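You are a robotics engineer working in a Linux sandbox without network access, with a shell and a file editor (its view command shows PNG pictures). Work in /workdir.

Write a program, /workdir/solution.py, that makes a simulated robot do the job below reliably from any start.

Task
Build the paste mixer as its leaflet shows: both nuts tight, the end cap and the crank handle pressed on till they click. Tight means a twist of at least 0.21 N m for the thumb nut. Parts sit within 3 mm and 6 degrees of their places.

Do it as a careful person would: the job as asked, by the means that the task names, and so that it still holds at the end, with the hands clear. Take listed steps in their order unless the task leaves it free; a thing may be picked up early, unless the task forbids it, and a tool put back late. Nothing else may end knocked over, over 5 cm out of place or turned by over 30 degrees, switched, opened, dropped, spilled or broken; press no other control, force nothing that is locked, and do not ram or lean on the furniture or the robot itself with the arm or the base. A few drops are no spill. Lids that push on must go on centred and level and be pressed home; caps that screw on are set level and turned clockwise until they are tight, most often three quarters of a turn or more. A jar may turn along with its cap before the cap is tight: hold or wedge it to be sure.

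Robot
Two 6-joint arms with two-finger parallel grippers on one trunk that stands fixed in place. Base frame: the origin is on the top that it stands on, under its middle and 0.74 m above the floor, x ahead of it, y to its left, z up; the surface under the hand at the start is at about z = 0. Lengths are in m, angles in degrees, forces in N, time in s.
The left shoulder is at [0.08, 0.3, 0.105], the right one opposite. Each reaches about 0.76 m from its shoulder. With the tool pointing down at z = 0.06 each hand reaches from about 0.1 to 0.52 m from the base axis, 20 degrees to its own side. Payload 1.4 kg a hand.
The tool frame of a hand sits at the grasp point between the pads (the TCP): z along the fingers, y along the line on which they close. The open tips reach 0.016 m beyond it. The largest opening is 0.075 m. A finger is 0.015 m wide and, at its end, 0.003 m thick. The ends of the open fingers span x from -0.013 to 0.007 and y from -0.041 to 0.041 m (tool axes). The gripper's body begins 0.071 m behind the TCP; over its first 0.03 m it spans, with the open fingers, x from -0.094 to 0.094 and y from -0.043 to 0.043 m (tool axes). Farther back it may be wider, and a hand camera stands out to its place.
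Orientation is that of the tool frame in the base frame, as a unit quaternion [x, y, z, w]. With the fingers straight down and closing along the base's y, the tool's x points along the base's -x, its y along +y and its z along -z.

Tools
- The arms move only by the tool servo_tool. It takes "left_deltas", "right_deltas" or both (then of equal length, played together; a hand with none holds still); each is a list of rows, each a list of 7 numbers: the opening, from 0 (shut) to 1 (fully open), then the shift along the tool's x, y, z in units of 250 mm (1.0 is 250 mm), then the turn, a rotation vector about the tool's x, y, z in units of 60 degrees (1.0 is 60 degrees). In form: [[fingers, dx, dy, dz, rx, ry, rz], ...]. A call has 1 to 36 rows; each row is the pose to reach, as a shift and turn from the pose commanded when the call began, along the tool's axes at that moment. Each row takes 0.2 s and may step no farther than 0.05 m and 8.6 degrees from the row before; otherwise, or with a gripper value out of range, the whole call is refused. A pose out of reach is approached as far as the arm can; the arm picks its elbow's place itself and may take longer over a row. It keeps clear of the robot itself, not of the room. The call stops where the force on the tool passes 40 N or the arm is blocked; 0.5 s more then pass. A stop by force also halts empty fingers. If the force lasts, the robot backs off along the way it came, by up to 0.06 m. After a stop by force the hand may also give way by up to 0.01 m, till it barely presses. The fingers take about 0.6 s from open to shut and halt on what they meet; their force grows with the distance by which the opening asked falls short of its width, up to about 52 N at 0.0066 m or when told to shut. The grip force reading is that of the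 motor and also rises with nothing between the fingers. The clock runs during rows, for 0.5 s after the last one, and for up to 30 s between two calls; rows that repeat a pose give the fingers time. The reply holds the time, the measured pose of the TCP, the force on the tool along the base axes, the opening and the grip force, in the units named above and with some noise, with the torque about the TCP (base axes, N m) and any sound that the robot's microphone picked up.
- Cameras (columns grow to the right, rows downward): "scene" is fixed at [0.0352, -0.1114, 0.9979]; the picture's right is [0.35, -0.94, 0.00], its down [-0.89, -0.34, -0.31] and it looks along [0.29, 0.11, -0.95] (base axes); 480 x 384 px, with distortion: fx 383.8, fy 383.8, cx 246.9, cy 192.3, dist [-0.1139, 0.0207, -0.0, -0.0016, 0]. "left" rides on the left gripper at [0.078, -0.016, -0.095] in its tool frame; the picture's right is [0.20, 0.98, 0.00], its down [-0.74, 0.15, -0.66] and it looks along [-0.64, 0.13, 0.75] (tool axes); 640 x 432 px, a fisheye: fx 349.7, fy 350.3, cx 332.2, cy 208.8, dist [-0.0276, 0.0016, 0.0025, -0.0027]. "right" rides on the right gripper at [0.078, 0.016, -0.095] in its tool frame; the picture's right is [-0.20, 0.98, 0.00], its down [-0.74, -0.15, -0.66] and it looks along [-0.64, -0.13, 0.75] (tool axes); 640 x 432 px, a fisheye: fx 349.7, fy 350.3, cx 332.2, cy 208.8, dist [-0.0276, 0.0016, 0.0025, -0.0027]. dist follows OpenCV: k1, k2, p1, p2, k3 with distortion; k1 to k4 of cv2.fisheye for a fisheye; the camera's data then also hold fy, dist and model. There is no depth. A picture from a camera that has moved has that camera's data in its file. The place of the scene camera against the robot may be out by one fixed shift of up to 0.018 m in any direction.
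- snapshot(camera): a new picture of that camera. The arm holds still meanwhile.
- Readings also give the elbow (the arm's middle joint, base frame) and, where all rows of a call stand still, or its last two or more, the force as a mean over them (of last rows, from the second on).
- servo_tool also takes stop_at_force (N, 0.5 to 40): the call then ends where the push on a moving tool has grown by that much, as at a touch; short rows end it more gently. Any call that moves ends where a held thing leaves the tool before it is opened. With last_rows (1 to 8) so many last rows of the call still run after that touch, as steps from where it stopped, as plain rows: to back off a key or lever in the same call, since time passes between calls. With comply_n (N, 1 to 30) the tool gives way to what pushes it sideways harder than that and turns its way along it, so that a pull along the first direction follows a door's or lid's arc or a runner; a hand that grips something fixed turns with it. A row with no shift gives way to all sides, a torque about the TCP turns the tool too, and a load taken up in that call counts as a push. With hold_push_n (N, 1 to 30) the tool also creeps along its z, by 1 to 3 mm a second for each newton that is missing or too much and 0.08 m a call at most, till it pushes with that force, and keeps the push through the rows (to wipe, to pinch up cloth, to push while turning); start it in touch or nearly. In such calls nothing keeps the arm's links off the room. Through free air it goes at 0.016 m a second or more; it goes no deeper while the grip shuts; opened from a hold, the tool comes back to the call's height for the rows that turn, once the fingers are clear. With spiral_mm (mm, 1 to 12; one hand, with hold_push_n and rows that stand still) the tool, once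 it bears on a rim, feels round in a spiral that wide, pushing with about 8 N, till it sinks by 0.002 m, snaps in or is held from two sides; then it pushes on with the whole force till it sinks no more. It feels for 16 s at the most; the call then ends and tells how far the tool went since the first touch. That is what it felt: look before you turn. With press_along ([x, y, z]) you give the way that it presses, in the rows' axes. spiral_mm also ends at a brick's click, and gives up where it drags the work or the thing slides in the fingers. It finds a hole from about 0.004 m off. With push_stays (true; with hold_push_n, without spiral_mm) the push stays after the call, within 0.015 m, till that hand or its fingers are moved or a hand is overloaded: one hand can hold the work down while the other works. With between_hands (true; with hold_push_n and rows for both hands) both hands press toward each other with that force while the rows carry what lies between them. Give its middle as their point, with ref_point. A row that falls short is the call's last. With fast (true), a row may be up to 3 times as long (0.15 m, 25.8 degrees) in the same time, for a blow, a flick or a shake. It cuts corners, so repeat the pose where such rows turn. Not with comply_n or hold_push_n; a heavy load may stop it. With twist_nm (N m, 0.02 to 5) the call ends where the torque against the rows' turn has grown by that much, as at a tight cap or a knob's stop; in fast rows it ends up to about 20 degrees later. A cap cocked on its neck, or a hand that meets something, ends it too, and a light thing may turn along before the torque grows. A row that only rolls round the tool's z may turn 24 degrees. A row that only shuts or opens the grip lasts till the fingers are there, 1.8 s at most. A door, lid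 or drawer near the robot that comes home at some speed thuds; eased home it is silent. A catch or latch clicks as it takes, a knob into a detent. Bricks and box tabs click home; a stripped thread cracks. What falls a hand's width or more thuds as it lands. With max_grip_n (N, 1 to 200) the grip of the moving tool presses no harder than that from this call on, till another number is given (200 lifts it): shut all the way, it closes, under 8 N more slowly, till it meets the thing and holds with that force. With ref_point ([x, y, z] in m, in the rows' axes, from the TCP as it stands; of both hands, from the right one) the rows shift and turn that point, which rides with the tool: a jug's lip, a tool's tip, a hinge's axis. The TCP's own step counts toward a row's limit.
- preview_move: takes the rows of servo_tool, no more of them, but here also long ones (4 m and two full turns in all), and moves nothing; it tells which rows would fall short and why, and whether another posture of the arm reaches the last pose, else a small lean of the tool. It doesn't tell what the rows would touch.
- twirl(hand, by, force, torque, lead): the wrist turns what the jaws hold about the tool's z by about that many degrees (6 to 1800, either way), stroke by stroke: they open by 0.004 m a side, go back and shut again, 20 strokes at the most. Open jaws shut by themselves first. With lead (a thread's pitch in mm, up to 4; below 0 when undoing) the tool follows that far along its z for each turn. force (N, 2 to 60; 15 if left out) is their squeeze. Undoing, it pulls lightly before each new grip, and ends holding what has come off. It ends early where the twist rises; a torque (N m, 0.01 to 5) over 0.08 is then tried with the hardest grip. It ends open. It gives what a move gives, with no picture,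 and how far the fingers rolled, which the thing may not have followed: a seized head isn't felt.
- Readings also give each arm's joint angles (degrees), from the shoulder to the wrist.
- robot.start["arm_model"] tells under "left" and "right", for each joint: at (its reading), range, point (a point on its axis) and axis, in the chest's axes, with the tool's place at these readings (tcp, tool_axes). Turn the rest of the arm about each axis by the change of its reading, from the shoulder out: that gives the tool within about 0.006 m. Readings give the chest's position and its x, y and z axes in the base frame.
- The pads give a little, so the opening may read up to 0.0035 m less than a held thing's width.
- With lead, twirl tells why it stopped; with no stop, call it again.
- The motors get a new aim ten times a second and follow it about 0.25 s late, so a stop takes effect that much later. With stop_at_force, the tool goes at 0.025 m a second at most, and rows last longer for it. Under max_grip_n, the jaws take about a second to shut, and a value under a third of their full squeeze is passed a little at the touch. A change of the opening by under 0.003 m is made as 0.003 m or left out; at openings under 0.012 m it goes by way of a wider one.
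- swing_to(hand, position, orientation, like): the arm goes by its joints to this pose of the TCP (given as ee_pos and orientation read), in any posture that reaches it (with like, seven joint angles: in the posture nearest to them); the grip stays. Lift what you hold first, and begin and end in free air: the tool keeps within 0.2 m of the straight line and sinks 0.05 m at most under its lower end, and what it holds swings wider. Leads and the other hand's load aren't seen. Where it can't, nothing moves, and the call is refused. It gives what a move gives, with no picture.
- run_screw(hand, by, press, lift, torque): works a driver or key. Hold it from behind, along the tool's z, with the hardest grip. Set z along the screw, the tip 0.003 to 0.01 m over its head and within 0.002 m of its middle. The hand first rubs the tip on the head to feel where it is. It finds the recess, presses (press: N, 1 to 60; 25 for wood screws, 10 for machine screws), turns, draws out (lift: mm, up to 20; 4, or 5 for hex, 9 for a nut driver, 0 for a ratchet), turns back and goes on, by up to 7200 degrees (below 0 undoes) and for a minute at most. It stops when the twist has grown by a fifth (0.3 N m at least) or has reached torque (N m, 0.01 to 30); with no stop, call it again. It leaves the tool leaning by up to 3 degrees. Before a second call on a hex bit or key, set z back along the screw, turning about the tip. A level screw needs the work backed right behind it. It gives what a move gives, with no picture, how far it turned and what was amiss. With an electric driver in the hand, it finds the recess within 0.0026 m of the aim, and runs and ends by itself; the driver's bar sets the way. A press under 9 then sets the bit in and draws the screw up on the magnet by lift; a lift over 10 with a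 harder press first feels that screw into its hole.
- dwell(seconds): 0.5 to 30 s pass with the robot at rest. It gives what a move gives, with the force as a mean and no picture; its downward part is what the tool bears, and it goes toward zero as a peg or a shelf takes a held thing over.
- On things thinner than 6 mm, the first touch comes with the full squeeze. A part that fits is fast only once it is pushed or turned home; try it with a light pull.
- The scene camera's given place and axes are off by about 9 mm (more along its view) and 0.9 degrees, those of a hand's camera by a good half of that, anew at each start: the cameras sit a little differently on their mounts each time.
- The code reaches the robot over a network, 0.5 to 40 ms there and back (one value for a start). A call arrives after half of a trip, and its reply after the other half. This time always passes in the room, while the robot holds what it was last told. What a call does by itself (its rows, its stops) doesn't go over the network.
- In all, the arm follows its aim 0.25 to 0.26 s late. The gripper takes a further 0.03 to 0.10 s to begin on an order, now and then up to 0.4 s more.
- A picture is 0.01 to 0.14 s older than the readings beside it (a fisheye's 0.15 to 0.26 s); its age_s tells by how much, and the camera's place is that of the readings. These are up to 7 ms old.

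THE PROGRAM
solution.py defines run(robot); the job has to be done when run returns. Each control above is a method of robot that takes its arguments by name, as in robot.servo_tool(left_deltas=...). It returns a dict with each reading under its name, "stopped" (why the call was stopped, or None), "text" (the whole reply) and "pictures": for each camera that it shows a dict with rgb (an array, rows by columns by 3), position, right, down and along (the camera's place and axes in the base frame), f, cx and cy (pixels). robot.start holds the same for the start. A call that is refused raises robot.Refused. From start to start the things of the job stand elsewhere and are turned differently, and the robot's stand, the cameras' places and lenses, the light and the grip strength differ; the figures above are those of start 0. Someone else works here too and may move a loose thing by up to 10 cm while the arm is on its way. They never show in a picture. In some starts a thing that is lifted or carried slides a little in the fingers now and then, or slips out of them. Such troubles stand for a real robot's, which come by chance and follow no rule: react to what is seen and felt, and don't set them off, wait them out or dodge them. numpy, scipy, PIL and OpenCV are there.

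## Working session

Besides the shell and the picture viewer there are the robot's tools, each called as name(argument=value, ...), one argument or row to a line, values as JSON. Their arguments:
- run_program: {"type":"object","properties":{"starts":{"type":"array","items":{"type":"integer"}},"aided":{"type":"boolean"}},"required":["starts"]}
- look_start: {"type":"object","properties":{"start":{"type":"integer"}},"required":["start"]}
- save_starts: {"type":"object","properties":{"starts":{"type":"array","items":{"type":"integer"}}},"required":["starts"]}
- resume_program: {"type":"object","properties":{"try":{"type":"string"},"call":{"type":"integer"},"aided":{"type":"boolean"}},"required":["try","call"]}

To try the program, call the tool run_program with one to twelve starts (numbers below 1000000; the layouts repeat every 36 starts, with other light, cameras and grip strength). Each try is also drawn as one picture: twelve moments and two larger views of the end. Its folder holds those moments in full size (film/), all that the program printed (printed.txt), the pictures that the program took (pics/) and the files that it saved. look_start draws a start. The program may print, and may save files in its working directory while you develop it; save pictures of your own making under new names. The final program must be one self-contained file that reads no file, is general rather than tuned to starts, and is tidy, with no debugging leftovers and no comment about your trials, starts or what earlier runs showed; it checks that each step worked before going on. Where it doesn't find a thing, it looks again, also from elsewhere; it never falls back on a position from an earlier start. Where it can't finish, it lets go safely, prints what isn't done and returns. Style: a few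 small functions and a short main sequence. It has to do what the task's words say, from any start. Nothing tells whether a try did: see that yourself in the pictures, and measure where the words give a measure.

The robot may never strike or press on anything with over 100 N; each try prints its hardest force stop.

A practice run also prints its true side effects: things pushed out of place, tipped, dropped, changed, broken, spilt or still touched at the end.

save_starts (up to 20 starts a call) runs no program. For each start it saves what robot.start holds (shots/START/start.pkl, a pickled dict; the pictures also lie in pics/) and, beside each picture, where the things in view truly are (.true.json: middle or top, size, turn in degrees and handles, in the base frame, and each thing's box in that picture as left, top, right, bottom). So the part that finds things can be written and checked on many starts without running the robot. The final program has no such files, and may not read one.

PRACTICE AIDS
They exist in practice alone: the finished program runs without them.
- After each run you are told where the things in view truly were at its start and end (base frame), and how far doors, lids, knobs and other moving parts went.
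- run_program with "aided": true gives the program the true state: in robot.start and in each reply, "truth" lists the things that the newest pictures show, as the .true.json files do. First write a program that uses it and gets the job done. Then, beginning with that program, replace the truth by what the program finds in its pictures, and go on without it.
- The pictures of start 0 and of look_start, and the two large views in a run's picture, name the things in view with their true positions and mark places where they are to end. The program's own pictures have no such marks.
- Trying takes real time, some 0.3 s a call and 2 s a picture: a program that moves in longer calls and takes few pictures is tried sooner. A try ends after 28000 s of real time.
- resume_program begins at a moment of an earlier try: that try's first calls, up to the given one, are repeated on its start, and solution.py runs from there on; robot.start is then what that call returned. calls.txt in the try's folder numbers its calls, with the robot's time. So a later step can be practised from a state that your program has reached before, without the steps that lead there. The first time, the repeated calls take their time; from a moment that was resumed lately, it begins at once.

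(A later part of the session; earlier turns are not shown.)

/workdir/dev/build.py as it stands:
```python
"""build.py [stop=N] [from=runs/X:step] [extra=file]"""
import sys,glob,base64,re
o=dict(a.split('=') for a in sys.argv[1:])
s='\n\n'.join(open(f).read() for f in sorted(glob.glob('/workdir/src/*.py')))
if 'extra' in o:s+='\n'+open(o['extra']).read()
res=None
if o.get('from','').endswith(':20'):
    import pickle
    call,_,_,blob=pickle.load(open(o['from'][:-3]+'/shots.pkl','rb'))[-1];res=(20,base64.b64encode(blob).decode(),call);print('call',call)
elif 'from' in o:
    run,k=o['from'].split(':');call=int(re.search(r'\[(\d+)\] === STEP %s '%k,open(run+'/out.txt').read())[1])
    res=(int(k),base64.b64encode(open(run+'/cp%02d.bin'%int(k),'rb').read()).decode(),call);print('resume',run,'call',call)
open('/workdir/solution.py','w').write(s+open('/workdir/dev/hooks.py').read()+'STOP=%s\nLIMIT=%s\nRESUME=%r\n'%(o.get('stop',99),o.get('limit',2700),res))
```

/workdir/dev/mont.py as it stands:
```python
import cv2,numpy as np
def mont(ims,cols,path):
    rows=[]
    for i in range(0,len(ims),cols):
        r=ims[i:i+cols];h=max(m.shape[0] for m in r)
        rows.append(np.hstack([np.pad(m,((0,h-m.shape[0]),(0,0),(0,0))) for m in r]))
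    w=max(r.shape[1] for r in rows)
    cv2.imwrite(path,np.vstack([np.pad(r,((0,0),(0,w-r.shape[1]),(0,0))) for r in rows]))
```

View /workdir/view/m.png

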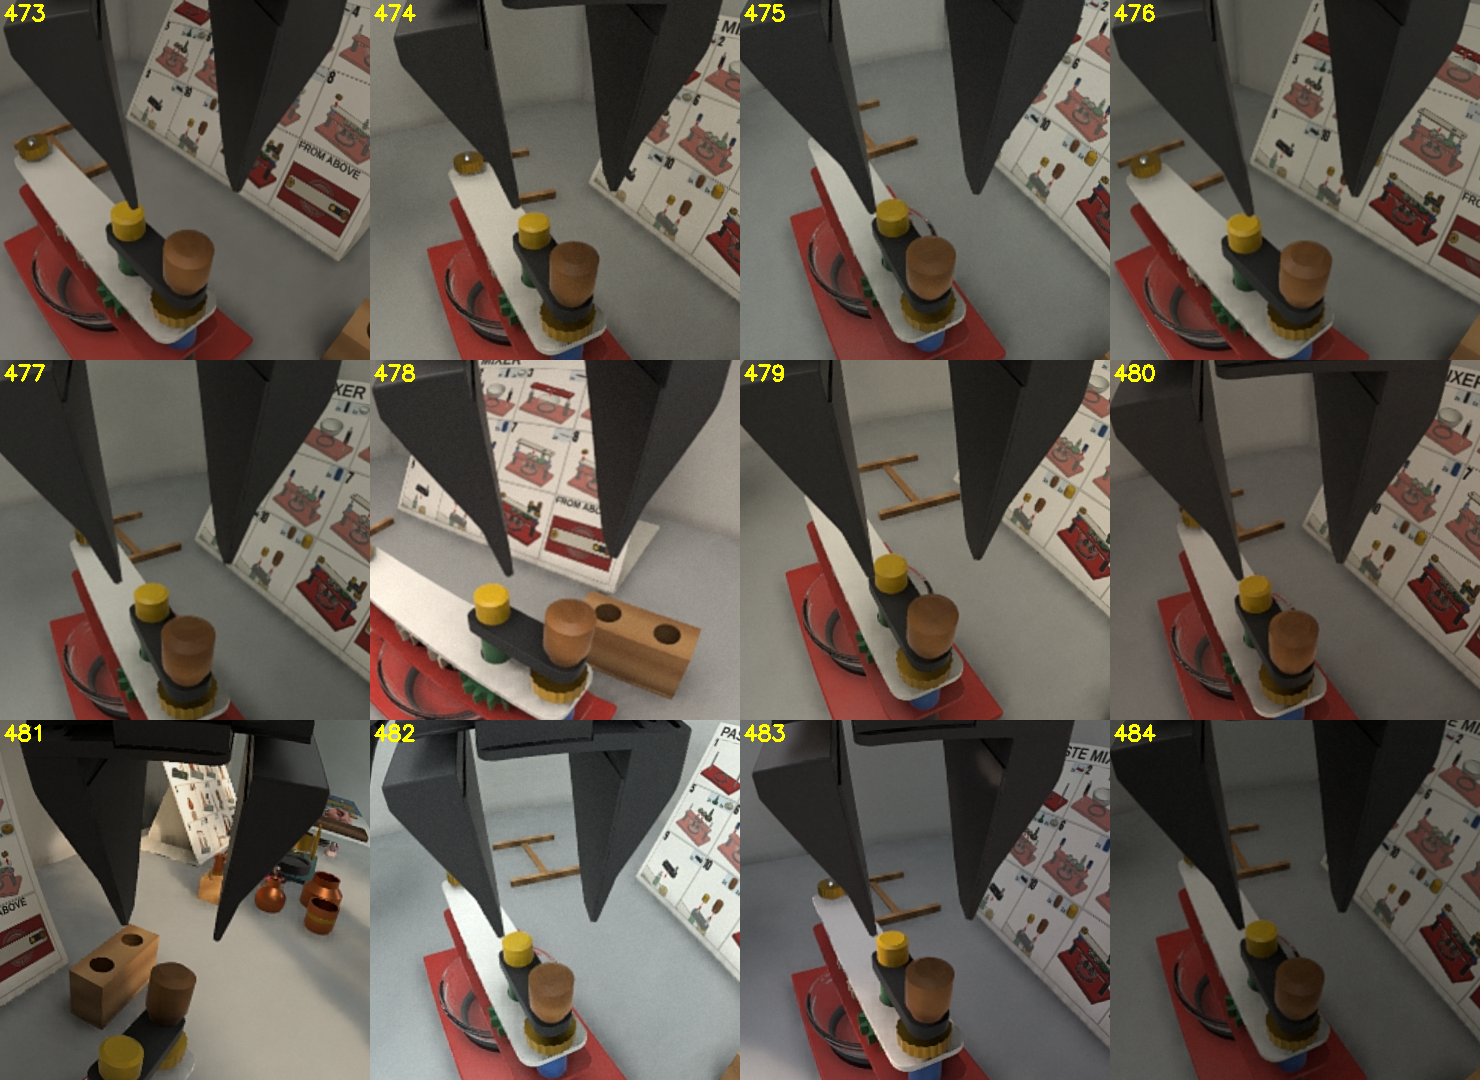

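run_program(
  starts=[485,486,487,488,489,490,491,492,493,494,495,496],
)

```text
start 485: the program ran to its end; ended at 1804 s after 1578 calls; force stops 0; side effects: none; picture: runs/057_start485/film.png
truly, at the start (base frame, m): mixer base middle [0.355, 0.13, 0.066], turned -90.0 degrees; mixer bowl middle [0.222, 0.466, 0.024], turned 5.0 degrees; gear deck middle [0.409, 0.443, 0.025], turned -94.0 degrees; gear cover middle [0.491, 0.437, 0.015], turned -94.0 degrees; long sleeve middle [0.191, 0.053, 0.028], turned 32.0 degrees; short sleeve middle [0.23, 0.118, 0.015], turned 79.0 degrees; beater middle [0.159, -0.11, 0.013], turned 161.0 degrees; small gear middle [0.485, 0.235, 0.01], turned 110.0 degrees; long sleeve middle [0.513, 0.113, 0.028], turned -111.0 degrees; short sleeve middle [0.259, 0.036, 0.015], turned -11.0 degrees; beater middle [0.491, -0.004, 0.013], turned -110.0 degrees; small gear middle [0.283, -0.062, 0.01], turned -119.0 degrees; bush middle [0.186, -0.234, 0.004], turned -103.0 degrees; drive gear middle [0.57, -0.172, 0.035], turned -32.0 degrees; crank arm middle [0.395, -0.167, 0.015], turned -161.0 degrees; thumb nut middle [0.169, 0.193, 0.007], turned 113.0 degrees
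truly, at the end (base frame, m): mixer base middle [0.355, 0.13, 0.066], turned -90.0 degrees; mixer bowl middle [0.355, 0.13, 0.04], turned -132.0 degrees; gear deck middle [0.355, 0.13, 0.085], turned -90.0 degrees; gear cover middle [0.355, 0.13, 0.11], turned -90.0 degrees; long sleeve middle [0.355, 0.026, 0.044], turned 91.0 degrees; drive gear middle [0.354, 0.068, 0.121], turned -15.0 degrees; crank arm middle [0.348, 0.045, 0.148], turned -104.0 degrees; thumb nut middle [0.355, 0.026, 0.12], turned 115.0 degrees; thumb nut middle [0.355, 0.234, 0.12], turned -35.0 degrees; crank handle middle [0.341, 0.022, 0.157], turned -141.0 degrees; end cap middle [0.353, 0.066, 0.153], turned 127.0 degrees; column middle [0.265, -0.435, 0.024], turned -90.0 degrees; boiler middle [0.27, -0.54, 0.033], turned -90.0 degrees; dome middle [0.365, -0.455, 0.029], turned -90.0 degrees; petal basket middle [0.375, -0.55, 0.025], turned -90.0 degrees; swan neck middle [0.465, -0.48, 0.058], turned -90.0 degrees
Setback: the drive gear was not where it had been seen
Setback: the cover is not in the fingers
Setback: stopped in row 1 (left hand): the held thing left the tool; the commanded pose is now the measured one
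Setback: stopped in row 4 (right hand): the held thing left the tool; the commanded pose is now the measured one
Setback: the handle has gone down beside its place
Setback: the handle has not clicked
Setback: the handle has not clicked
Setback: the handle has not clicked
Setback: the handle has not clicked
Setback: the handle has not clicked
Setback: the arm does not reach so far
Setback: the arm does not reach so far
Setback: the arm does not reach so far
Setback: the arm does not reach so far
Not done: the handle and all that follows it.

start 486: the program ran to its end; ended at 1224 s after 1092 calls; force stops 0; side effects: none; picture: runs/057_start486/film.png
truly, at the start (base frame, m): mixer base middle [0.355, 0.33, 0.066], turned -90.0 degrees; mixer bowl middle [0.15, 0.49, 0.024], turned 24.0 degrees; gear deck middle [0.368, 0.609, 0.025], turned -80.0 degrees; gear cover middle [0.449, 0.624, 0.015], turned -80.0 degrees; long sleeve middle [0.236, 0.121, 0.028], turned -56.0 degrees; short sleeve middle [0.34, 0.126, 0.015], turned 169.0 degrees; beater middle [0.11, 0.163, 0.013], turned 65.0 degrees; small gear middle [0.099, 0.061, 0.01], turned -19.0 degrees; long sleeve middle [0.275, 0.51, 0.028], turned -133.0 degrees; short sleeve middle [0.26, 0.443, 0.015], turned 79.0 degrees; beater middle [0.584, 0.063, 0.013], turned -40.0 degrees; small gear middle [0.236, 0.316, 0.01], turned -113.0 degrees; bush middle [0.319, 0.081, 0.004], turned -35.0 degrees; drive gear middle [0.283, 0.001, 0.035], turned -63.0 degrees; crank arm middle [0.487, 0.408, 0.015], turned 138.0 degrees; thumb nut middle [0.226, 0.242, 0.007], turned -15.0 degrees
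truly, at the end (base frame, m): mixer base middle [0.355, 0.33, 0.066], turned -90.0 degrees; mixer bowl middle [0.354, 0.33, 0.04], turned 53.0 degrees; gear deck middle [0.356, 0.33, 0.085], turned -90.0 degrees; gear cover middle [0.355, 0.331, 0.11], turned -90.0 degrees; drive gear middle [0.355, 0.269, 0.121], turned 1.0 degrees; crank arm middle [0.354, 0.246, 0.148], turned -89.0 degrees; thumb nut middle [0.355, 0.226, 0.12], turned 23.0 degrees; thumb nut middle [0.355, 0.434, 0.12], turned 24.0 degrees; crank handle middle [0.355, 0.223, 0.157], turned -156.0 degrees; end cap middle [0.354, 0.268, 0.153], turned 179.0 degrees; boiler middle [0.27, -0.34, 0.033], turned -90.0 degrees; column middle [0.265, -0.235, 0.024], turned -90.0 degrees; petal basket middle [0.375, -0.35, 0.025], turned -90.0 degrees; dome middle [0.365, -0.255, 0.029], turned -90.0 degrees; swan neck middle [0.465, -0.28, 0.058], turned -90.0 degrees; neck block middle [0.465, -0.295, 0.025], turned -90.0 degrees
The paste mixer is built.

start 487: the program ran to its end; ended at 1263 s after 1115 calls; force stops 0; side effects: none; picture: runs/057_start487/film.png
truly, at the start (base frame, m): mixer base middle [0.337, -0.013, 0.066], turned -87.0 degrees; mixer bowl middle [0.245, 0.307, 0.024], turned -125.0 degrees; gear deck middle [0.42, 0.258, 0.025], turned -90.0 degrees; gear cover middle [0.502, 0.258, 0.015], turned -90.0 degrees; short sleeve middle [0.162, 0.175, 0.015], turned 95.0 degrees; beater middle [0.182, 0.031, 0.013], turned -72.0 degrees; small gear middle [0.113, -0.112, 0.01], turned 9.0 degrees; long sleeve middle [0.238, -0.013, 0.028], turned -156.0 degrees; beater middle [0.371, -0.243, 0.013], turned 59.0 degrees; small gear middle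 [0.168, -0.285, 0.01], turned -84.0 degrees; bush middle [0.345, -0.18, 0.004], turned 68.0 degrees; drive gear middle [0.517, -0.353, 0.035], turned -8.0 degrees; crank arm middle [0.518, -0.025, 0.015], turned 107.0 degrees; thumb nut middle [0.266, -0.308, 0.007], turned 164.0 degrees; thumb nut middle [0.279, -0.366, 0.007], turned -4.0 degrees; crank handle middle [0.17, -0.091, 0.011], turned -44.0 degrees
truly, at the end (base frame, m): mixer base middle [0.337, -0.013, 0.066], turned -87.0 degrees; mixer bowl middle [0.336, -0.015, 0.04], turned 116.0 degrees; gear deck middle [0.338, -0.013, 0.085], turned -87.0 degrees; gear cover middle [0.338, -0.014, 0.11], turned -87.0 degrees; long sleeve middle [0.343, -0.117, 0.044], turned 50.0 degrees; short sleeve middle [0.332, 0.091, 0.093], turned 83.0 degrees; beater middle [0.337, 0.005, 0.064], turned 122.0 degrees; small gear middle [0.338, -0.032, 0.095], turned 78.0 degrees; long sleeve middle [0.332, 0.091, 0.044], turned -138.0 degrees; short sleeve middle [0.342, -0.118, 0.093], turned -22.0 degrees; beater middle [0.338, -0.032, 0.064], turned 168.0 degrees; small gear middle [0.338, 0.005, 0.095], turned -58.0 degrees; drive gear middle [0.341, -0.076, 0.121], turned 4.0 degrees; crank arm middle [0.342, -0.098, 0.148], turned -86.0 degrees; thumb nut middle [0.332, 0.09, 0.12], turned 141.0 degrees; thumb nut middle [0.343, -0.117, 0.12], turned 5.0 degrees
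Setback: the cap was not where it had been seen
The paste mixer is built.

start 488: the program ran to its end; ended at 1301 s after 1115 calls; force stops 0; side effects: none; picture: runs/057_start488/film.png
truly, at the start (base frame, m): mixer base middle [0.314, 0.124, 0.066], turned -77.0 degrees; mixer bowl middle [0.236, 0.47, 0.024], turned -81.0 degrees; gear deck middle [0.409, 0.398, 0.025], turned -91.0 degrees; gear cover middle [0.491, 0.397, 0.015], turned -91.0 degrees; long sleeve middle [0.34, 0.468, 0.028], turned 150.0 degrees; short sleeve middle [0.453, 0.104, 0.015], turned 32.0 degrees; beater middle [0.202, -0.267, 0.013], turned 18.0 degrees; small gear middle [0.533, -0.172, 0.01], turned -60.0 degrees; long sleeve middle [0.305, -0.061, 0.028], turned 161.0 degrees; short sleeve middle [0.5, 0.069, 0.015], turned 172.0 degrees; beater middle [0.288, -0.145, 0.013], turned -5.0 degrees; small gear middle [0.414, -0.249, 0.01], turned -46.0 degrees; bush middle [0.191, -0.133, 0.004], turned -17.0 degrees; drive gear middle [0.046, -0.109, 0.035], turned 32.0 degrees; crank arm middle [0.482, 0.2, 0.015], turned -117.0 degrees; thumb nut middle [0.152, 0.091, 0.007], turned 176.0 degrees
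truly, at the end (base frame, m): mixer base middle [0.314, 0.124, 0.066], turned -77.0 degrees; mixer bowl middle [0.313, 0.123, 0.04], turned 155.0 degrees; gear deck middle [0.314, 0.123, 0.085], turned -77.0 degrees; gear cover middle [0.314, 0.123, 0.11], turned -77.0 degrees; drive gear middle [0.328, 0.063, 0.121], turned -166.0 degrees; crank arm middle [0.333, 0.041, 0.148], turned -76.0 degrees; thumb nut middle [0.337, 0.022, 0.12], turned 142.0 degrees; thumb nut middle [0.291, 0.225, 0.12], turned -132.0 degrees; crank handle middle [0.339, 0.018, 0.156], turned -167.0 degrees; end cap middle [0.328, 0.062, 0.153], turned -47.0 degrees; column middle [0.265, -0.435, 0.024], turned -90.0 degrees; boiler middle [0.27, -0.54, 0.033], turned -90.0 degrees; dome middle [0.365, -0.455, 0.029], turned -90.0 degrees; petal basket middle [0.375, -0.55, 0.025], turned -90.0 degrees; plate rest middle [0.449, 0.398, 0.006], turned -91.0 degrees; swan neck middle [0.465, -0.48, 0.058], turned -90.0 degrees
Setback: no free way for the arm
Setback: no free way for the arm
The paste mixer is built.

start 489: the program ran to its end; ended at 1219 s after 1093 calls; force stops 0; side effects: none; picture: runs/057_start489/film.png
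truly, at the start (base frame, m): mixer base middle [0.324, 0.064, 0.066], turned -88.0 degrees; mixer bowl middle [0.28, 0.364, 0.024], turned -23.0 degrees; gear deck middle [0.402, 0.349, 0.025], turned -92.0 degrees; gear cover middle [0.484, 0.346, 0.015], turned -92.0 degrees; long sleeve middle [0.243, 0.255, 0.028], turned 30.0 degrees; short sleeve middle [0.146, -0.141, 0.015], turned -60.0 degrees; beater middle [0.446, 0.116, 0.013], turned 96.0 degrees; small gear middle [0.353, -0.162, 0.01], turned -173.0 degrees; long sleeve middle [0.256, -0.136, 0.028], turned 38.0 degrees; short sleeve middle [0.175, 0.001, 0.015], turned 26.0 degrees; beater middle [0.186, -0.318, 0.013], turned -30.0 degrees; small gear middle [0.588, -0.117, 0.01], turned 100.0 degrees; bush middle [0.309, -0.243, 0.004], turned -40.0 degrees; drive gear middle [0.368, -0.25, 0.035], turned -14.0 degrees; crank arm middle [0.475, 0.179, 0.015], turned -101.0 degrees; thumb nut middle [0.141, -0.079, 0.007], turned 107.0 degrees
truly, at the end (base frame, m): mixer base middle [0.324, 0.064, 0.066], turned -88.0 degrees; mixer bowl middle [0.323, 0.063, 0.04], turned -126.0 degrees; gear deck middle [0.324, 0.064, 0.085], turned -88.0 degrees; gear cover middle [0.324, 0.065, 0.11], turned -88.0 degrees; short sleeve middle [0.328, -0.04, 0.093], turned -58.0 degrees; small gear middle [0.325, 0.046, 0.095], turned -133.0 degrees; long sleeve middle [0.328, -0.04, 0.044], turned 42.0 degrees; beater middle [0.325, 0.045, 0.064], turned 52.0 degrees; small gear middle [0.323, 0.083, 0.095], turned 62.0 degrees; drive gear middle [0.327, 0.003, 0.12], turned 92.0 degrees; crank arm middle [0.327, -0.019, 0.148], turned -88.0 degrees; thumb nut middle [0.328, -0.04, 0.12], turned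 118.0 degrees; crank handle middle [0.328, -0.043, 0.157], turned -70.0 degrees; end cap middle [0.327, 0.002, 0.153], turned -142.0 degrees; column middle [0.265, -0.485, 0.024], turned -90.0 degrees; dome middle [0.365, -0.505, 0.029], turned -90.0 degrees
Setback: the small gear was not where it had been seen
The paste mixer is built.

start 490: the program ran to its end; ended at 1288 s after 1142 calls; force stops 0; side effects: none; picture: runs/057_start490/film.png
truly, at the start (base frame, m): mixer base middle [0.318, -0.073, 0.066], turned -77.0 degrees; mixer bowl middle [0.155, 0.142, 0.024], turned -6.0 degrees; gear deck middle [0.4, 0.211, 0.025], turned -95.0 degrees; gear cover middle [0.482, 0.204, 0.015], turned -95.0 degrees; long sleeve middle [0.507, -0.078, 0.028], turned -7.0 degrees; beater middle [0.504, -0.193, 0.013], turned -179.0 degrees; small gear middle [0.45, 0.032, 0.01], turned 177.0 degrees; long sleeve middle [0.175, 0.016, 0.028], turned -88.0 degrees; short sleeve middle [0.096, -0.149, 0.015], turned -5.0 degrees; beater middle [0.499, -0.411, 0.013], turned 19.0 degrees; small gear middle [0.573, -0.307, 0.01], turned 16.0 degrees; drive gear middle [0.226, -0.332, 0.035], turned -101.0 degrees; crank arm middle [0.384, -0.286, 0.015], turned -22.0 degrees; thumb nut middle [0.311, -0.302, 0.007], turned -2.0 degrees; thumb nut middle [0.315, -0.474, 0.007], turned 39.0 degrees; crank handle middle [0.446, -0.19, 0.011], turned -145.0 degrees
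truly, at the end (base frame, m): mixer base middle [0.318, -0.073, 0.066], turned -77.0 degrees; mixer bowl middle [0.317, -0.074, 0.04], turned -20.0 degrees; gear deck middle [0.318, -0.072, 0.085], turned -77.0 degrees; gear cover middle [0.318, -0.073, 0.11], turned -77.0 degrees; long sleeve middle [0.341, -0.174, 0.044], turned 7.0 degrees; short sleeve middle [0.295, 0.029, 0.093], turned -137.0 degrees; beater middle [0.315, -0.055, 0.064], turned 103.0 degrees; small gear middle [0.323, -0.09, 0.095], turned 147.0 degrees; short sleeve middle [0.341, -0.174, 0.093], turned -127.0 degrees; beater middle [0.323, -0.09, 0.064], turned 58.0 degrees; small gear middle [0.315, -0.054, 0.095], turned 13.0 degrees; drive gear middle [0.332, -0.134, 0.121], turned -75.0 degrees; crank arm middle [0.338, -0.156, 0.148], turned -75.0 degrees; thumb nut middle [0.295, 0.029, 0.12], turned -9.0 degrees; thumb nut middle [0.341, -0.174, 0.12], turned 62.0 degrees; crank handle middle [0.345, -0.179, 0.156], turned -106.0 degrees
The paste mixer is built.

start 491: the program ran to its end; ended at 1370 s after 1208 calls; force stops 0; side effects: none; picture: runs/057_start491/film.png
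truly, at the start (base frame, m): mixer base middle [0.324, 0.003, 0.066], turned -91.0 degrees; mixer bowl middle [0.181, 0.199, 0.024], turned -179.0 degrees; gear deck middle [0.323, 0.342, 0.013], turned -85.0 degrees; gear cover middle [0.486, 0.323, 0.015], turned -90.0 degrees; long sleeve middle [0.49, 0.121, 0.028], turned -123.0 degrees; beater middle [0.494, -0.018, 0.013], turned 21.0 degrees; small gear middle [0.467, -0.328, 0.01], turned 111.0 degrees; long sleeve middle [0.221, 0.084, 0.028], turned 121.0 degrees; short sleeve middle [0.445, 0.165, 0.015], turned -75.0 degrees; beater middle [0.395, -0.193, 0.013], turned -21.0 degrees; small gear middle [0.49, -0.103, 0.01], turned 58.0 degrees; drive gear middle [0.385, -0.41, 0.035], turned -37.0 degrees; crank arm middle [0.037, -0.114, 0.015], turned -57.0 degrees; thumb nut middle [0.163, 0.017, 0.007], turned -81.0 degrees; thumb nut middle [0.287, -0.211, 0.007], turned 8.0 degrees; crank handle middle [0.289, -0.158, 0.011], turned -107.0 degrees
truly, at the end (base frame, m): mixer base middle [0.324, 0.003, 0.066], turned -91.0 degrees; mixer bowl middle [0.324, 0.003, 0.04], turned 135.0 degrees; gear deck middle [0.325, 0.003, 0.085], turned -91.0 degrees; gear cover middle [0.325, 0.003, 0.11], turned -91.0 degrees; long sleeve middle [0.323, -0.101, 0.044], turned -154.0 degrees; short sleeve middle [0.323, -0.101, 0.093], turned 138.0 degrees; beater middle [0.325, 0.02, 0.064], turned 149.0 degrees; small gear middle [0.325, 0.021, 0.095], turned 148.0 degrees; long sleeve middle [0.327, 0.107, 0.044], turned 119.0 degrees; short sleeve middle [0.326, 0.107, 0.093], turned -76.0 degrees; beater middle [0.324, -0.015, 0.064], turned 73.0 degrees; small gear middle [0.324, -0.015, 0.095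], turned 70.0 degrees; drive gear middle [0.324, -0.059, 0.12], turned 2.0 degrees; crank arm middle [0.324, -0.081, 0.148], turned -88.0 degrees; thumb nut middle [0.326, 0.107, 0.12], turned -56.0 degrees; thumb nut middle [0.323, -0.101, 0.12], turned 46.0 degrees
The paste mixer is built.

start 492: the program ran to its end; ended at 1304 s after 1160 calls; force stops 0; side effects: none; picture: runs/057_start492/film.png
truly, at the start (base frame, m): mixer base middle [0.367, 0.421, 0.066], turned -93.0 degrees; mixer bowl middle [0.167, 0.637, 0.024], turned -130.0 degrees; gear deck middle [0.381, 0.728, 0.024], turned -72.0 degrees; gear cover middle [0.491, 0.724, 0.015], turned -92.0 degrees; long sleeve middle [0.245, 0.239, 0.028], turned 34.0 degrees; short sleeve middle [0.294, 0.214, 0.015], turned 36.0 degrees; beater middle [0.227, 0.324, 0.013], turned -172.0 degrees; small gear middle [0.131, 0.18, 0.01], turned 57.0 degrees; long sleeve middle [0.47, 0.409, 0.028], turned -39.0 degrees; short sleeve middle [0.239, 0.466, 0.015], turned -134.0 degrees; beater middle [0.45, 0.007, 0.013], turned -116.0 degrees; small gear middle [0.087, 0.425, 0.01], turned 69.0 degrees; bush middle [0.546, 0.098, 0.004], turned -41.0 degrees; drive gear middle [0.228, 0.043, 0.035], turned 59.0 degrees; crank arm middle [0.374, 0.105, 0.015], turned 55.0 degrees; thumb nut middle [0.187, 0.244, 0.007], turned 0.0 degrees
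truly, at the end (base frame, m): mixer base middle [0.367, 0.421, 0.066], turned -93.0 degrees; mixer bowl middle [0.367, 0.42, 0.04], turned -147.0 degrees; gear deck middle [0.368, 0.421, 0.085], turned -93.0 degrees; gear cover middle [0.367, 0.422, 0.11], turned -93.0 degrees; long sleeve middle [0.363, 0.317, 0.044], turned -134.0 degrees; drive gear middle [0.364, 0.36, 0.121], turned 89.0 degrees; crank arm middle [0.364, 0.337, 0.148], turned -91.0 degrees; thumb nut middle [0.362, 0.317, 0.12], turned -161.0 degrees; thumb nut middle [0.372, 0.525, 0.12], turned -55.0 degrees; crank handle middle [0.363, 0.314, 0.157], turned -126.0 degrees; end cap middle [0.364, 0.359, 0.153], turned -156.0 degrees; boiler middle [0.27, -0.24, 0.033], turned -90.0 degrees; petal basket middle [0.375, -0.25, 0.025], turned -90.0 degrees; column middle [0.265, -0.135, 0.024], turned -90.0 degrees; dome middle [0.365, -0.155, 0.029], turned -90.0 degrees; flask middle [0.26, -0.645, 0.028], turned -90.0 degrees
Setback: the beater is not in the fingers
Setback: the drive gear was not where it had been seen
The paste mixer is built.

start 493: the program ran to its end; ended at 1280 s after 1126 calls; force stops 0; side effects: none; picture: runs/057_start493/film.png
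truly, at the start (base frame, m): mixer base middle [0.355, -0.02, 0.066], turned -90.0 degrees; mixer bowl middle [0.188, 0.275, 0.024], turned -177.0 degrees; gear deck middle [0.338, 0.285, 0.025], turned -92.0 degrees; gear cover middle [0.42, 0.282, 0.015], turned -92.0 degrees; long sleeve middle [0.217, 0.15, 0.028], turned 26.0 degrees; short sleeve middle [0.273, 0.152, 0.015], turned 61.0 degrees; beater middle [0.221, -0.255, 0.013], turned 124.0 degrees; long sleeve middle [0.108, -0.073, 0.028], turned 23.0 degrees; short sleeve middle [0.351, -0.203, 0.015], turned -82.0 degrees; beater middle [0.157, -0.369, 0.013], turned 168.0 degrees; small gear middle [0.459, -0.389, 0.01], turned 79.0 degrees; bush middle [0.252, 0.07, 0.004], turned -166.0 degrees; drive gear middle [0.363, -0.331, 0.035], turned -61.0 degrees; crank arm middle [0.242, -0.15, 0.015], turned 79.0 degrees; thumb nut middle [0.134, 0.061, 0.007], turned 168.0 degrees; thumb nut middle [0.479, -0.003, 0.007], turned -78.0 degrees
truly, at the end (base frame, m): mixer base middle [0.355, -0.02, 0.066], turned -90.0 degrees; mixer bowl middle [0.354, -0.021, 0.04], turned 61.0 degrees; gear deck middle [0.355, -0.02, 0.085], turned -90.0 degrees; gear cover middle [0.355, -0.02, 0.11], turned -90.0 degrees; long sleeve middle [0.355, 0.084, 0.044], turned 11.0 degrees; short sleeve middle [0.355, 0.084, 0.093], turned 16.0 degrees; beater middle [0.356, -0.002, 0.064], turned 119.0 degrees; small gear middle [0.355, -0.039, 0.095], turned -75.0 degrees; long sleeve middle [0.355, -0.124, 0.044], turned -152.0 degrees; short sleeve middle [0.354, -0.124, 0.093], turned -7.0 degrees; beater middle [0.356, -0.039, 0.064], turned 108.0 degrees; small gear middle [0.356, -0.002, 0.095], turned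 119.0 degrees; drive gear middle [0.355, -0.082, 0.121], turned 1.0 degrees; crank arm middle [0.356, -0.105, 0.148], turned -89.0 degrees; thumb nut middle [0.355, -0.124, 0.12], turned 138.0 degrees; thumb nut middle [0.355, 0.084, 0.12], turned -67.0 degrees
Setback: the nut was not where it had been seen
The paste mixer is built.

start 494: the program ran to its end; ended at 1438 s after 1249 calls; force stops 0; side effects: none; picture: runs/057_start494/film.png
truly, at the start (base frame, m): mixer base middle [0.362, 0.133, 0.066], turned -93.0 degrees; mixer bowl middle [0.169, 0.424, 0.024], turned -72.0 degrees; gear deck middle [0.413, 0.409, 0.025], turned -92.0 degrees; gear cover middle [0.495, 0.407, 0.015], turned -92.0 degrees; long sleeve middle [0.493, 0.095, 0.028], turned -10.0 degrees; short sleeve middle [0.506, 0.143, 0.015], turned 108.0 degrees; beater middle [0.32, -0.041, 0.013], turned -139.0 degrees; small gear middle [0.246, -0.215, 0.01], turned -129.0 degrees; long sleeve middle [0.237, -0.023, 0.028], turned -110.0 degrees; short sleeve middle [0.257, 0.119, 0.015], turned -7.0 degrees; beater middle [0.47, -0.23, 0.013], turned 8.0 degrees; small gear middle [0.38, -0.351, 0.01], turned -55.0 degrees; bush middle [0.364, -0.179, 0.004], turned 177.0 degrees; drive gear middle [0.29, -0.119, 0.035], turned -80.0 degrees; crank arm middle [0.498, -0.021, 0.015], turned -29.0 degrees; thumb nut middle [0.223, -0.096, 0.007], turned -149.0 degrees
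truly, at the end (base frame, m): mixer base middle [0.362, 0.133, 0.066], turned -93.0 degrees; mixer bowl middle [0.361, 0.133, 0.04], turned 119.0 degrees; gear deck middle [0.362, 0.133, 0.085], turned -93.0 degrees; gear cover middle [0.362, 0.133, 0.11], turned -93.0 degrees; short sleeve middle [0.357, 0.03, 0.093], turned 106.0 degrees; long sleeve middle [0.357, 0.029, 0.044], turned -38.0 degrees; short sleeve middle [0.366, 0.237, 0.093], turned 51.0 degrees; small gear middle [0.363, 0.152, 0.095], turned -55.0 degrees; drive gear middle [0.36, 0.071, 0.121], turned -92.0 degrees; crank arm middle [0.359, 0.048, 0.148], turned -92.0 degrees; thumb nut middle [0.357, 0.029, 0.12], turned -130.0 degrees; thumb nut middle [0.367, 0.237, 0.12], turned 5.0 degrees; crank handle middle [0.359, 0.025, 0.156], turned -75.0 degrees; end cap middle [0.36, 0.07, 0.153], turned 18.0 degrees; column middle [0.265, -0.435, 0.024], turned -90.0 degrees; boiler middle [0.27, -0.54, 0.033], turned -90.0 degrees
Setback: no free way for the arm
Setback: stopped in row 6 (left hand): the held thing left the tool; the commanded pose is now the measured one
Setback: the small gear cannot reach its place in this grip
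The paste mixer is built.

start 495: the program ran to its end; ended at 1389 s after 1201 calls; force stops 0; side effects: none; picture: runs/057_start495/film.png
truly, at the start (base frame, m): mixer base middle [0.355, 0.13, 0.066], turned -90.0 degrees; mixer bowl middle [0.216, 0.399, 0.024], turned 58.0 degrees; gear deck middle [0.392, 0.399, 0.025], turned -88.0 degrees; gear cover middle [0.473, 0.403, 0.015], turned -88.0 degrees; long sleeve middle [0.305, -0.103, 0.028], turned 175.0 degrees; short sleeve middle [0.329, 0.335, 0.015], turned 79.0 degrees; beater middle [0.203, 0.085, 0.013], turned -167.0 degrees; small gear middle [0.389, -0.276, 0.01], turned -166.0 degrees; long sleeve middle [0.512, 0.058, 0.028], turned 93.0 degrees; short sleeve middle [0.382, -0.041, 0.015], turned 119.0 degrees; beater middle [0.38, -0.161, 0.013], turned -178.0 degrees; small gear middle [0.467, 0.113, 0.01], turned 5.0 degrees; bush middle [0.207, -0.078, 0.004], turned 119.0 degrees; drive gear middle [0.232, -0.257, 0.035], turned -164.0 degrees; crank arm middle [0.123, -0.081, 0.015], turned 30.0 degrees; thumb nut middle [0.105, 0.049, 0.007], turned -48.0 degrees
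truly, at the end (base frame, m): mixer base middle [0.355, 0.13, 0.066], turned -90.0 degrees; mixer bowl middle [0.355, 0.131, 0.04], turned 28.0 degrees; gear deck middle [0.355, 0.13, 0.085], turned -90.0 degrees; gear cover middle [0.355, 0.13, 0.11], turned -90.0 degrees; long sleeve middle [0.355, 0.026, 0.044], turned -157.0 degrees; short sleeve middle [0.354, 0.026, 0.093], turned 89.0 degrees; beater middle [0.354, 0.112, 0.064], turned 135.0 degrees; small gear middle [0.354, 0.111, 0.095], turned 45.0 degrees; drive gear middle [0.355, 0.068, 0.12], turned -90.0 degrees; crank arm middle [0.355, 0.046, 0.148], turned -90.0 degrees; thumb nut middle [0.355, 0.234, 0.12], turned -23.0 degrees; thumb nut middle [0.355, 0.026, 0.12], turned -103.0 degrees; crank handle middle [0.355, 0.023, 0.157], turned -32.0 degrees; end cap middle [0.355, 0.068, 0.153], turned -86.0 degrees; column middle [0.265, -0.435, 0.024], turned -90.0 degrees; boiler middle [0.27, -0.54, 0.033], turned -90.0 degrees
Setback: the beater is not in the fingers
Setback: the cap was not where it had been seen
The paste mixer is built.

start 496: the program ran to its end; ended at 1917 s after 1674 calls; force stops 0; side effects: none; picture: runs/057_start496/film.png
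truly, at the start (base frame, m): mixer base middle [0.412, 0.113, 0.066], turned 89.0 degrees; mixer bowl middle [0.271, 0.351, 0.024], turned -84.0 degrees; gear deck middle [0.411, 0.382, 0.025], turned -88.0 degrees; gear cover middle [0.493, 0.385, 0.015], turned -88.0 degrees; long sleeve middle [0.261, 0.222, 0.028], turned 59.0 degrees; beater middle [0.287, -0.213, 0.013], turned 28.0 degrees; small gear middle [0.167, 0.126, 0.01], turned 165.0 degrees; long sleeve middle [0.287, 0.016, 0.028], turned -5.0 degrees; beater middle [0.397, -0.18, 0.013], turned 120.0 degrees; small gear middle [0.542, -0.133, 0.01], turned -124.0 degrees; bush middle [0.16, -0.108, 0.004], turned -171.0 degrees; drive gear middle [0.176, 0.033, 0.035], turned 80.0 degrees; crank arm middle [0.357, -0.098, 0.015], turned 60.0 degrees; thumb nut middle [0.304, 0.138, 0.007], turned -164.0 degrees; thumb nut middle [0.248, -0.066, 0.007], turned -57.0 degrees; crank handle middle [0.508, 0.038, 0.011], turned -89.0 degrees
truly, at the end (base frame, m): mixer base middle [0.412, 0.113, 0.066], turned 89.0 degrees; mixer bowl middle [0.413, 0.112, 0.04], turned -113.0 degrees; gear deck middle [0.412, 0.113, 0.085], turned -91.0 degrees; gear cover middle [0.412, 0.113, 0.11], turned -91.0 degrees; long sleeve middle [0.414, 0.217, 0.044], turned 119.0 degrees; short sleeve middle [0.414, 0.217, 0.093], turned -38.0 degrees; small gear middle [0.411, 0.094, 0.095], turned -50.0 degrees; long sleeve middle [0.41, 0.009, 0.044], turned -36.0 degrees; short sleeve middle [0.41, 0.009, 0.093], turned 118.0 degrees; small gear middle [0.413, 0.132, 0.095], turned -60.0 degrees; drive gear middle [0.411, 0.052, 0.12], turned 93.0 degrees; crank arm middle [0.412, 0.03, 0.148], turned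 -87.0 degrees; thumb nut middle [0.414, 0.217, 0.12], turned -125.0 degrees; thumb nut middle [0.41, 0.009, 0.12], turned -57.0 degrees; crank handle middle [0.413, 0.006, 0.157], turned -132.0 degrees; end cap middle [0.41, 0.051, 0.153], turned 23.0 degrees
Setback: the small gear was not where it had been seen
Setback: the small gear cannot reach its place in this grip
Setback: the nut was not where it had been seen
Setback: the nut is not in the fingers
Setback: the handle does not go down
Setback: something is in the arm's way
Setback: something is in the arm's way
Setback: something is in the arm's way
The paste mixer is built.
```

```bash
cd /workdir && cat dev/pp.py; ls runs/057_start485/pics | grep -v scene | grep png | sort -n | tail -62 | tr '\n' ' '
```

```text
"""pp.py RUN cols size call... : plain pictures (no logs needed)"""
import sys,glob,cv2,numpy as np;sys.path.insert(0,'/workdir/dev')
from mont import mont
size=int(sys.argv[3]);ims=[]
for c in sys.argv[4:]:
    f=glob.glob('/workdir/runs/%s/pics/%03d_*.png'%(sys.argv[1],int(c)))[0]
    im=np.uint8(255*np.clip(cv2.imread(f)/200,0,1)**.7)[::-1,::-1][130:,110:530]
    im=np.ascontiguousarray(cv2.resize(im,(size*420//302,size),interpolation=cv2.INTER_AREA));cv2.putText(im,c,(3,size-6),0,.5,(0,255,255),1);ims.append(im)
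mont(ims,int(sys.argv[2]),'/workdir/view/m.png')
1199_left.png 1203_left.png 1207_left.png 1214_left.png 1224_left.png 1227_left.png 1243_left.png 1247_left.png 1250_left.png 1256_left.png 1260_left.png 1264_left.png 1269_left.png 1286_left.png 1302_left.png 1318_left.png 1333_left.png 1339_left.png 1352_left.png 1356_right.png 1359_right.png 1362_right.png 1366_right.png 1369_right.png 1372_right.png 1377_left.png 1380_left.png 1386_left.png 1390_left.png 1394_left.png 1399_left.png 1415_left.png 1433_left.png 1454_left.png 1467_left.png 1471_left.png 1475_left.png 1487_left.png 1492_right.png 1495_right.png 1499_right.png 1504_right.png 1508_left.png 1519_left.png 1524_right.png 1543_right.png 1546_right.png 1563_right.png 1567_left.png 1578_left.png 1583_right.png 1586_right.png 1592_right.png 1600_right.png 1603_right.png 1609_right.png 1616_right.png 1619_right.png 1624_right.png 1631_right.png 1634_right.png 1638_right.png 
```

```bash
cd /workdir && python3 dev/pp.py 057_start485 6 185 1247 1256 1264 1269 1318 1339 1352 1380 1386 1394 1399 1454 1467 1471 1475 1487 1492 1499 1504 1508 1519 1524 1543 1546 1563 1567 1578 1583 1592 1638
```

```text
(no output)
```

View /workdir/view/m.png

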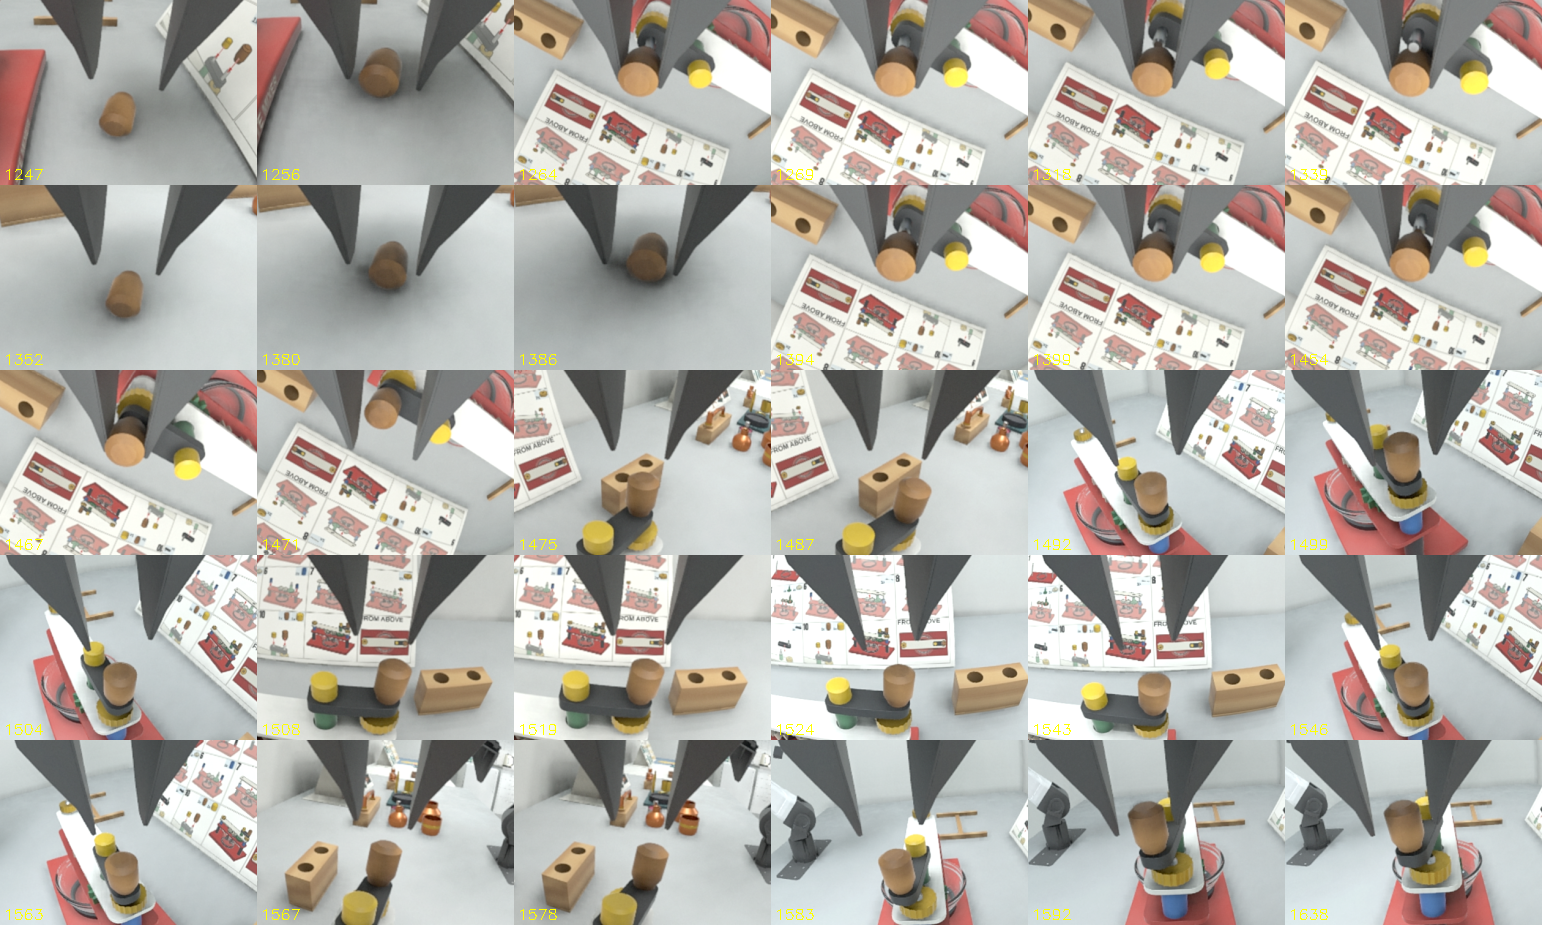

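```bash
cd /workdir && python3 dev/build.py limit=5000
```

```text
(no output)
```

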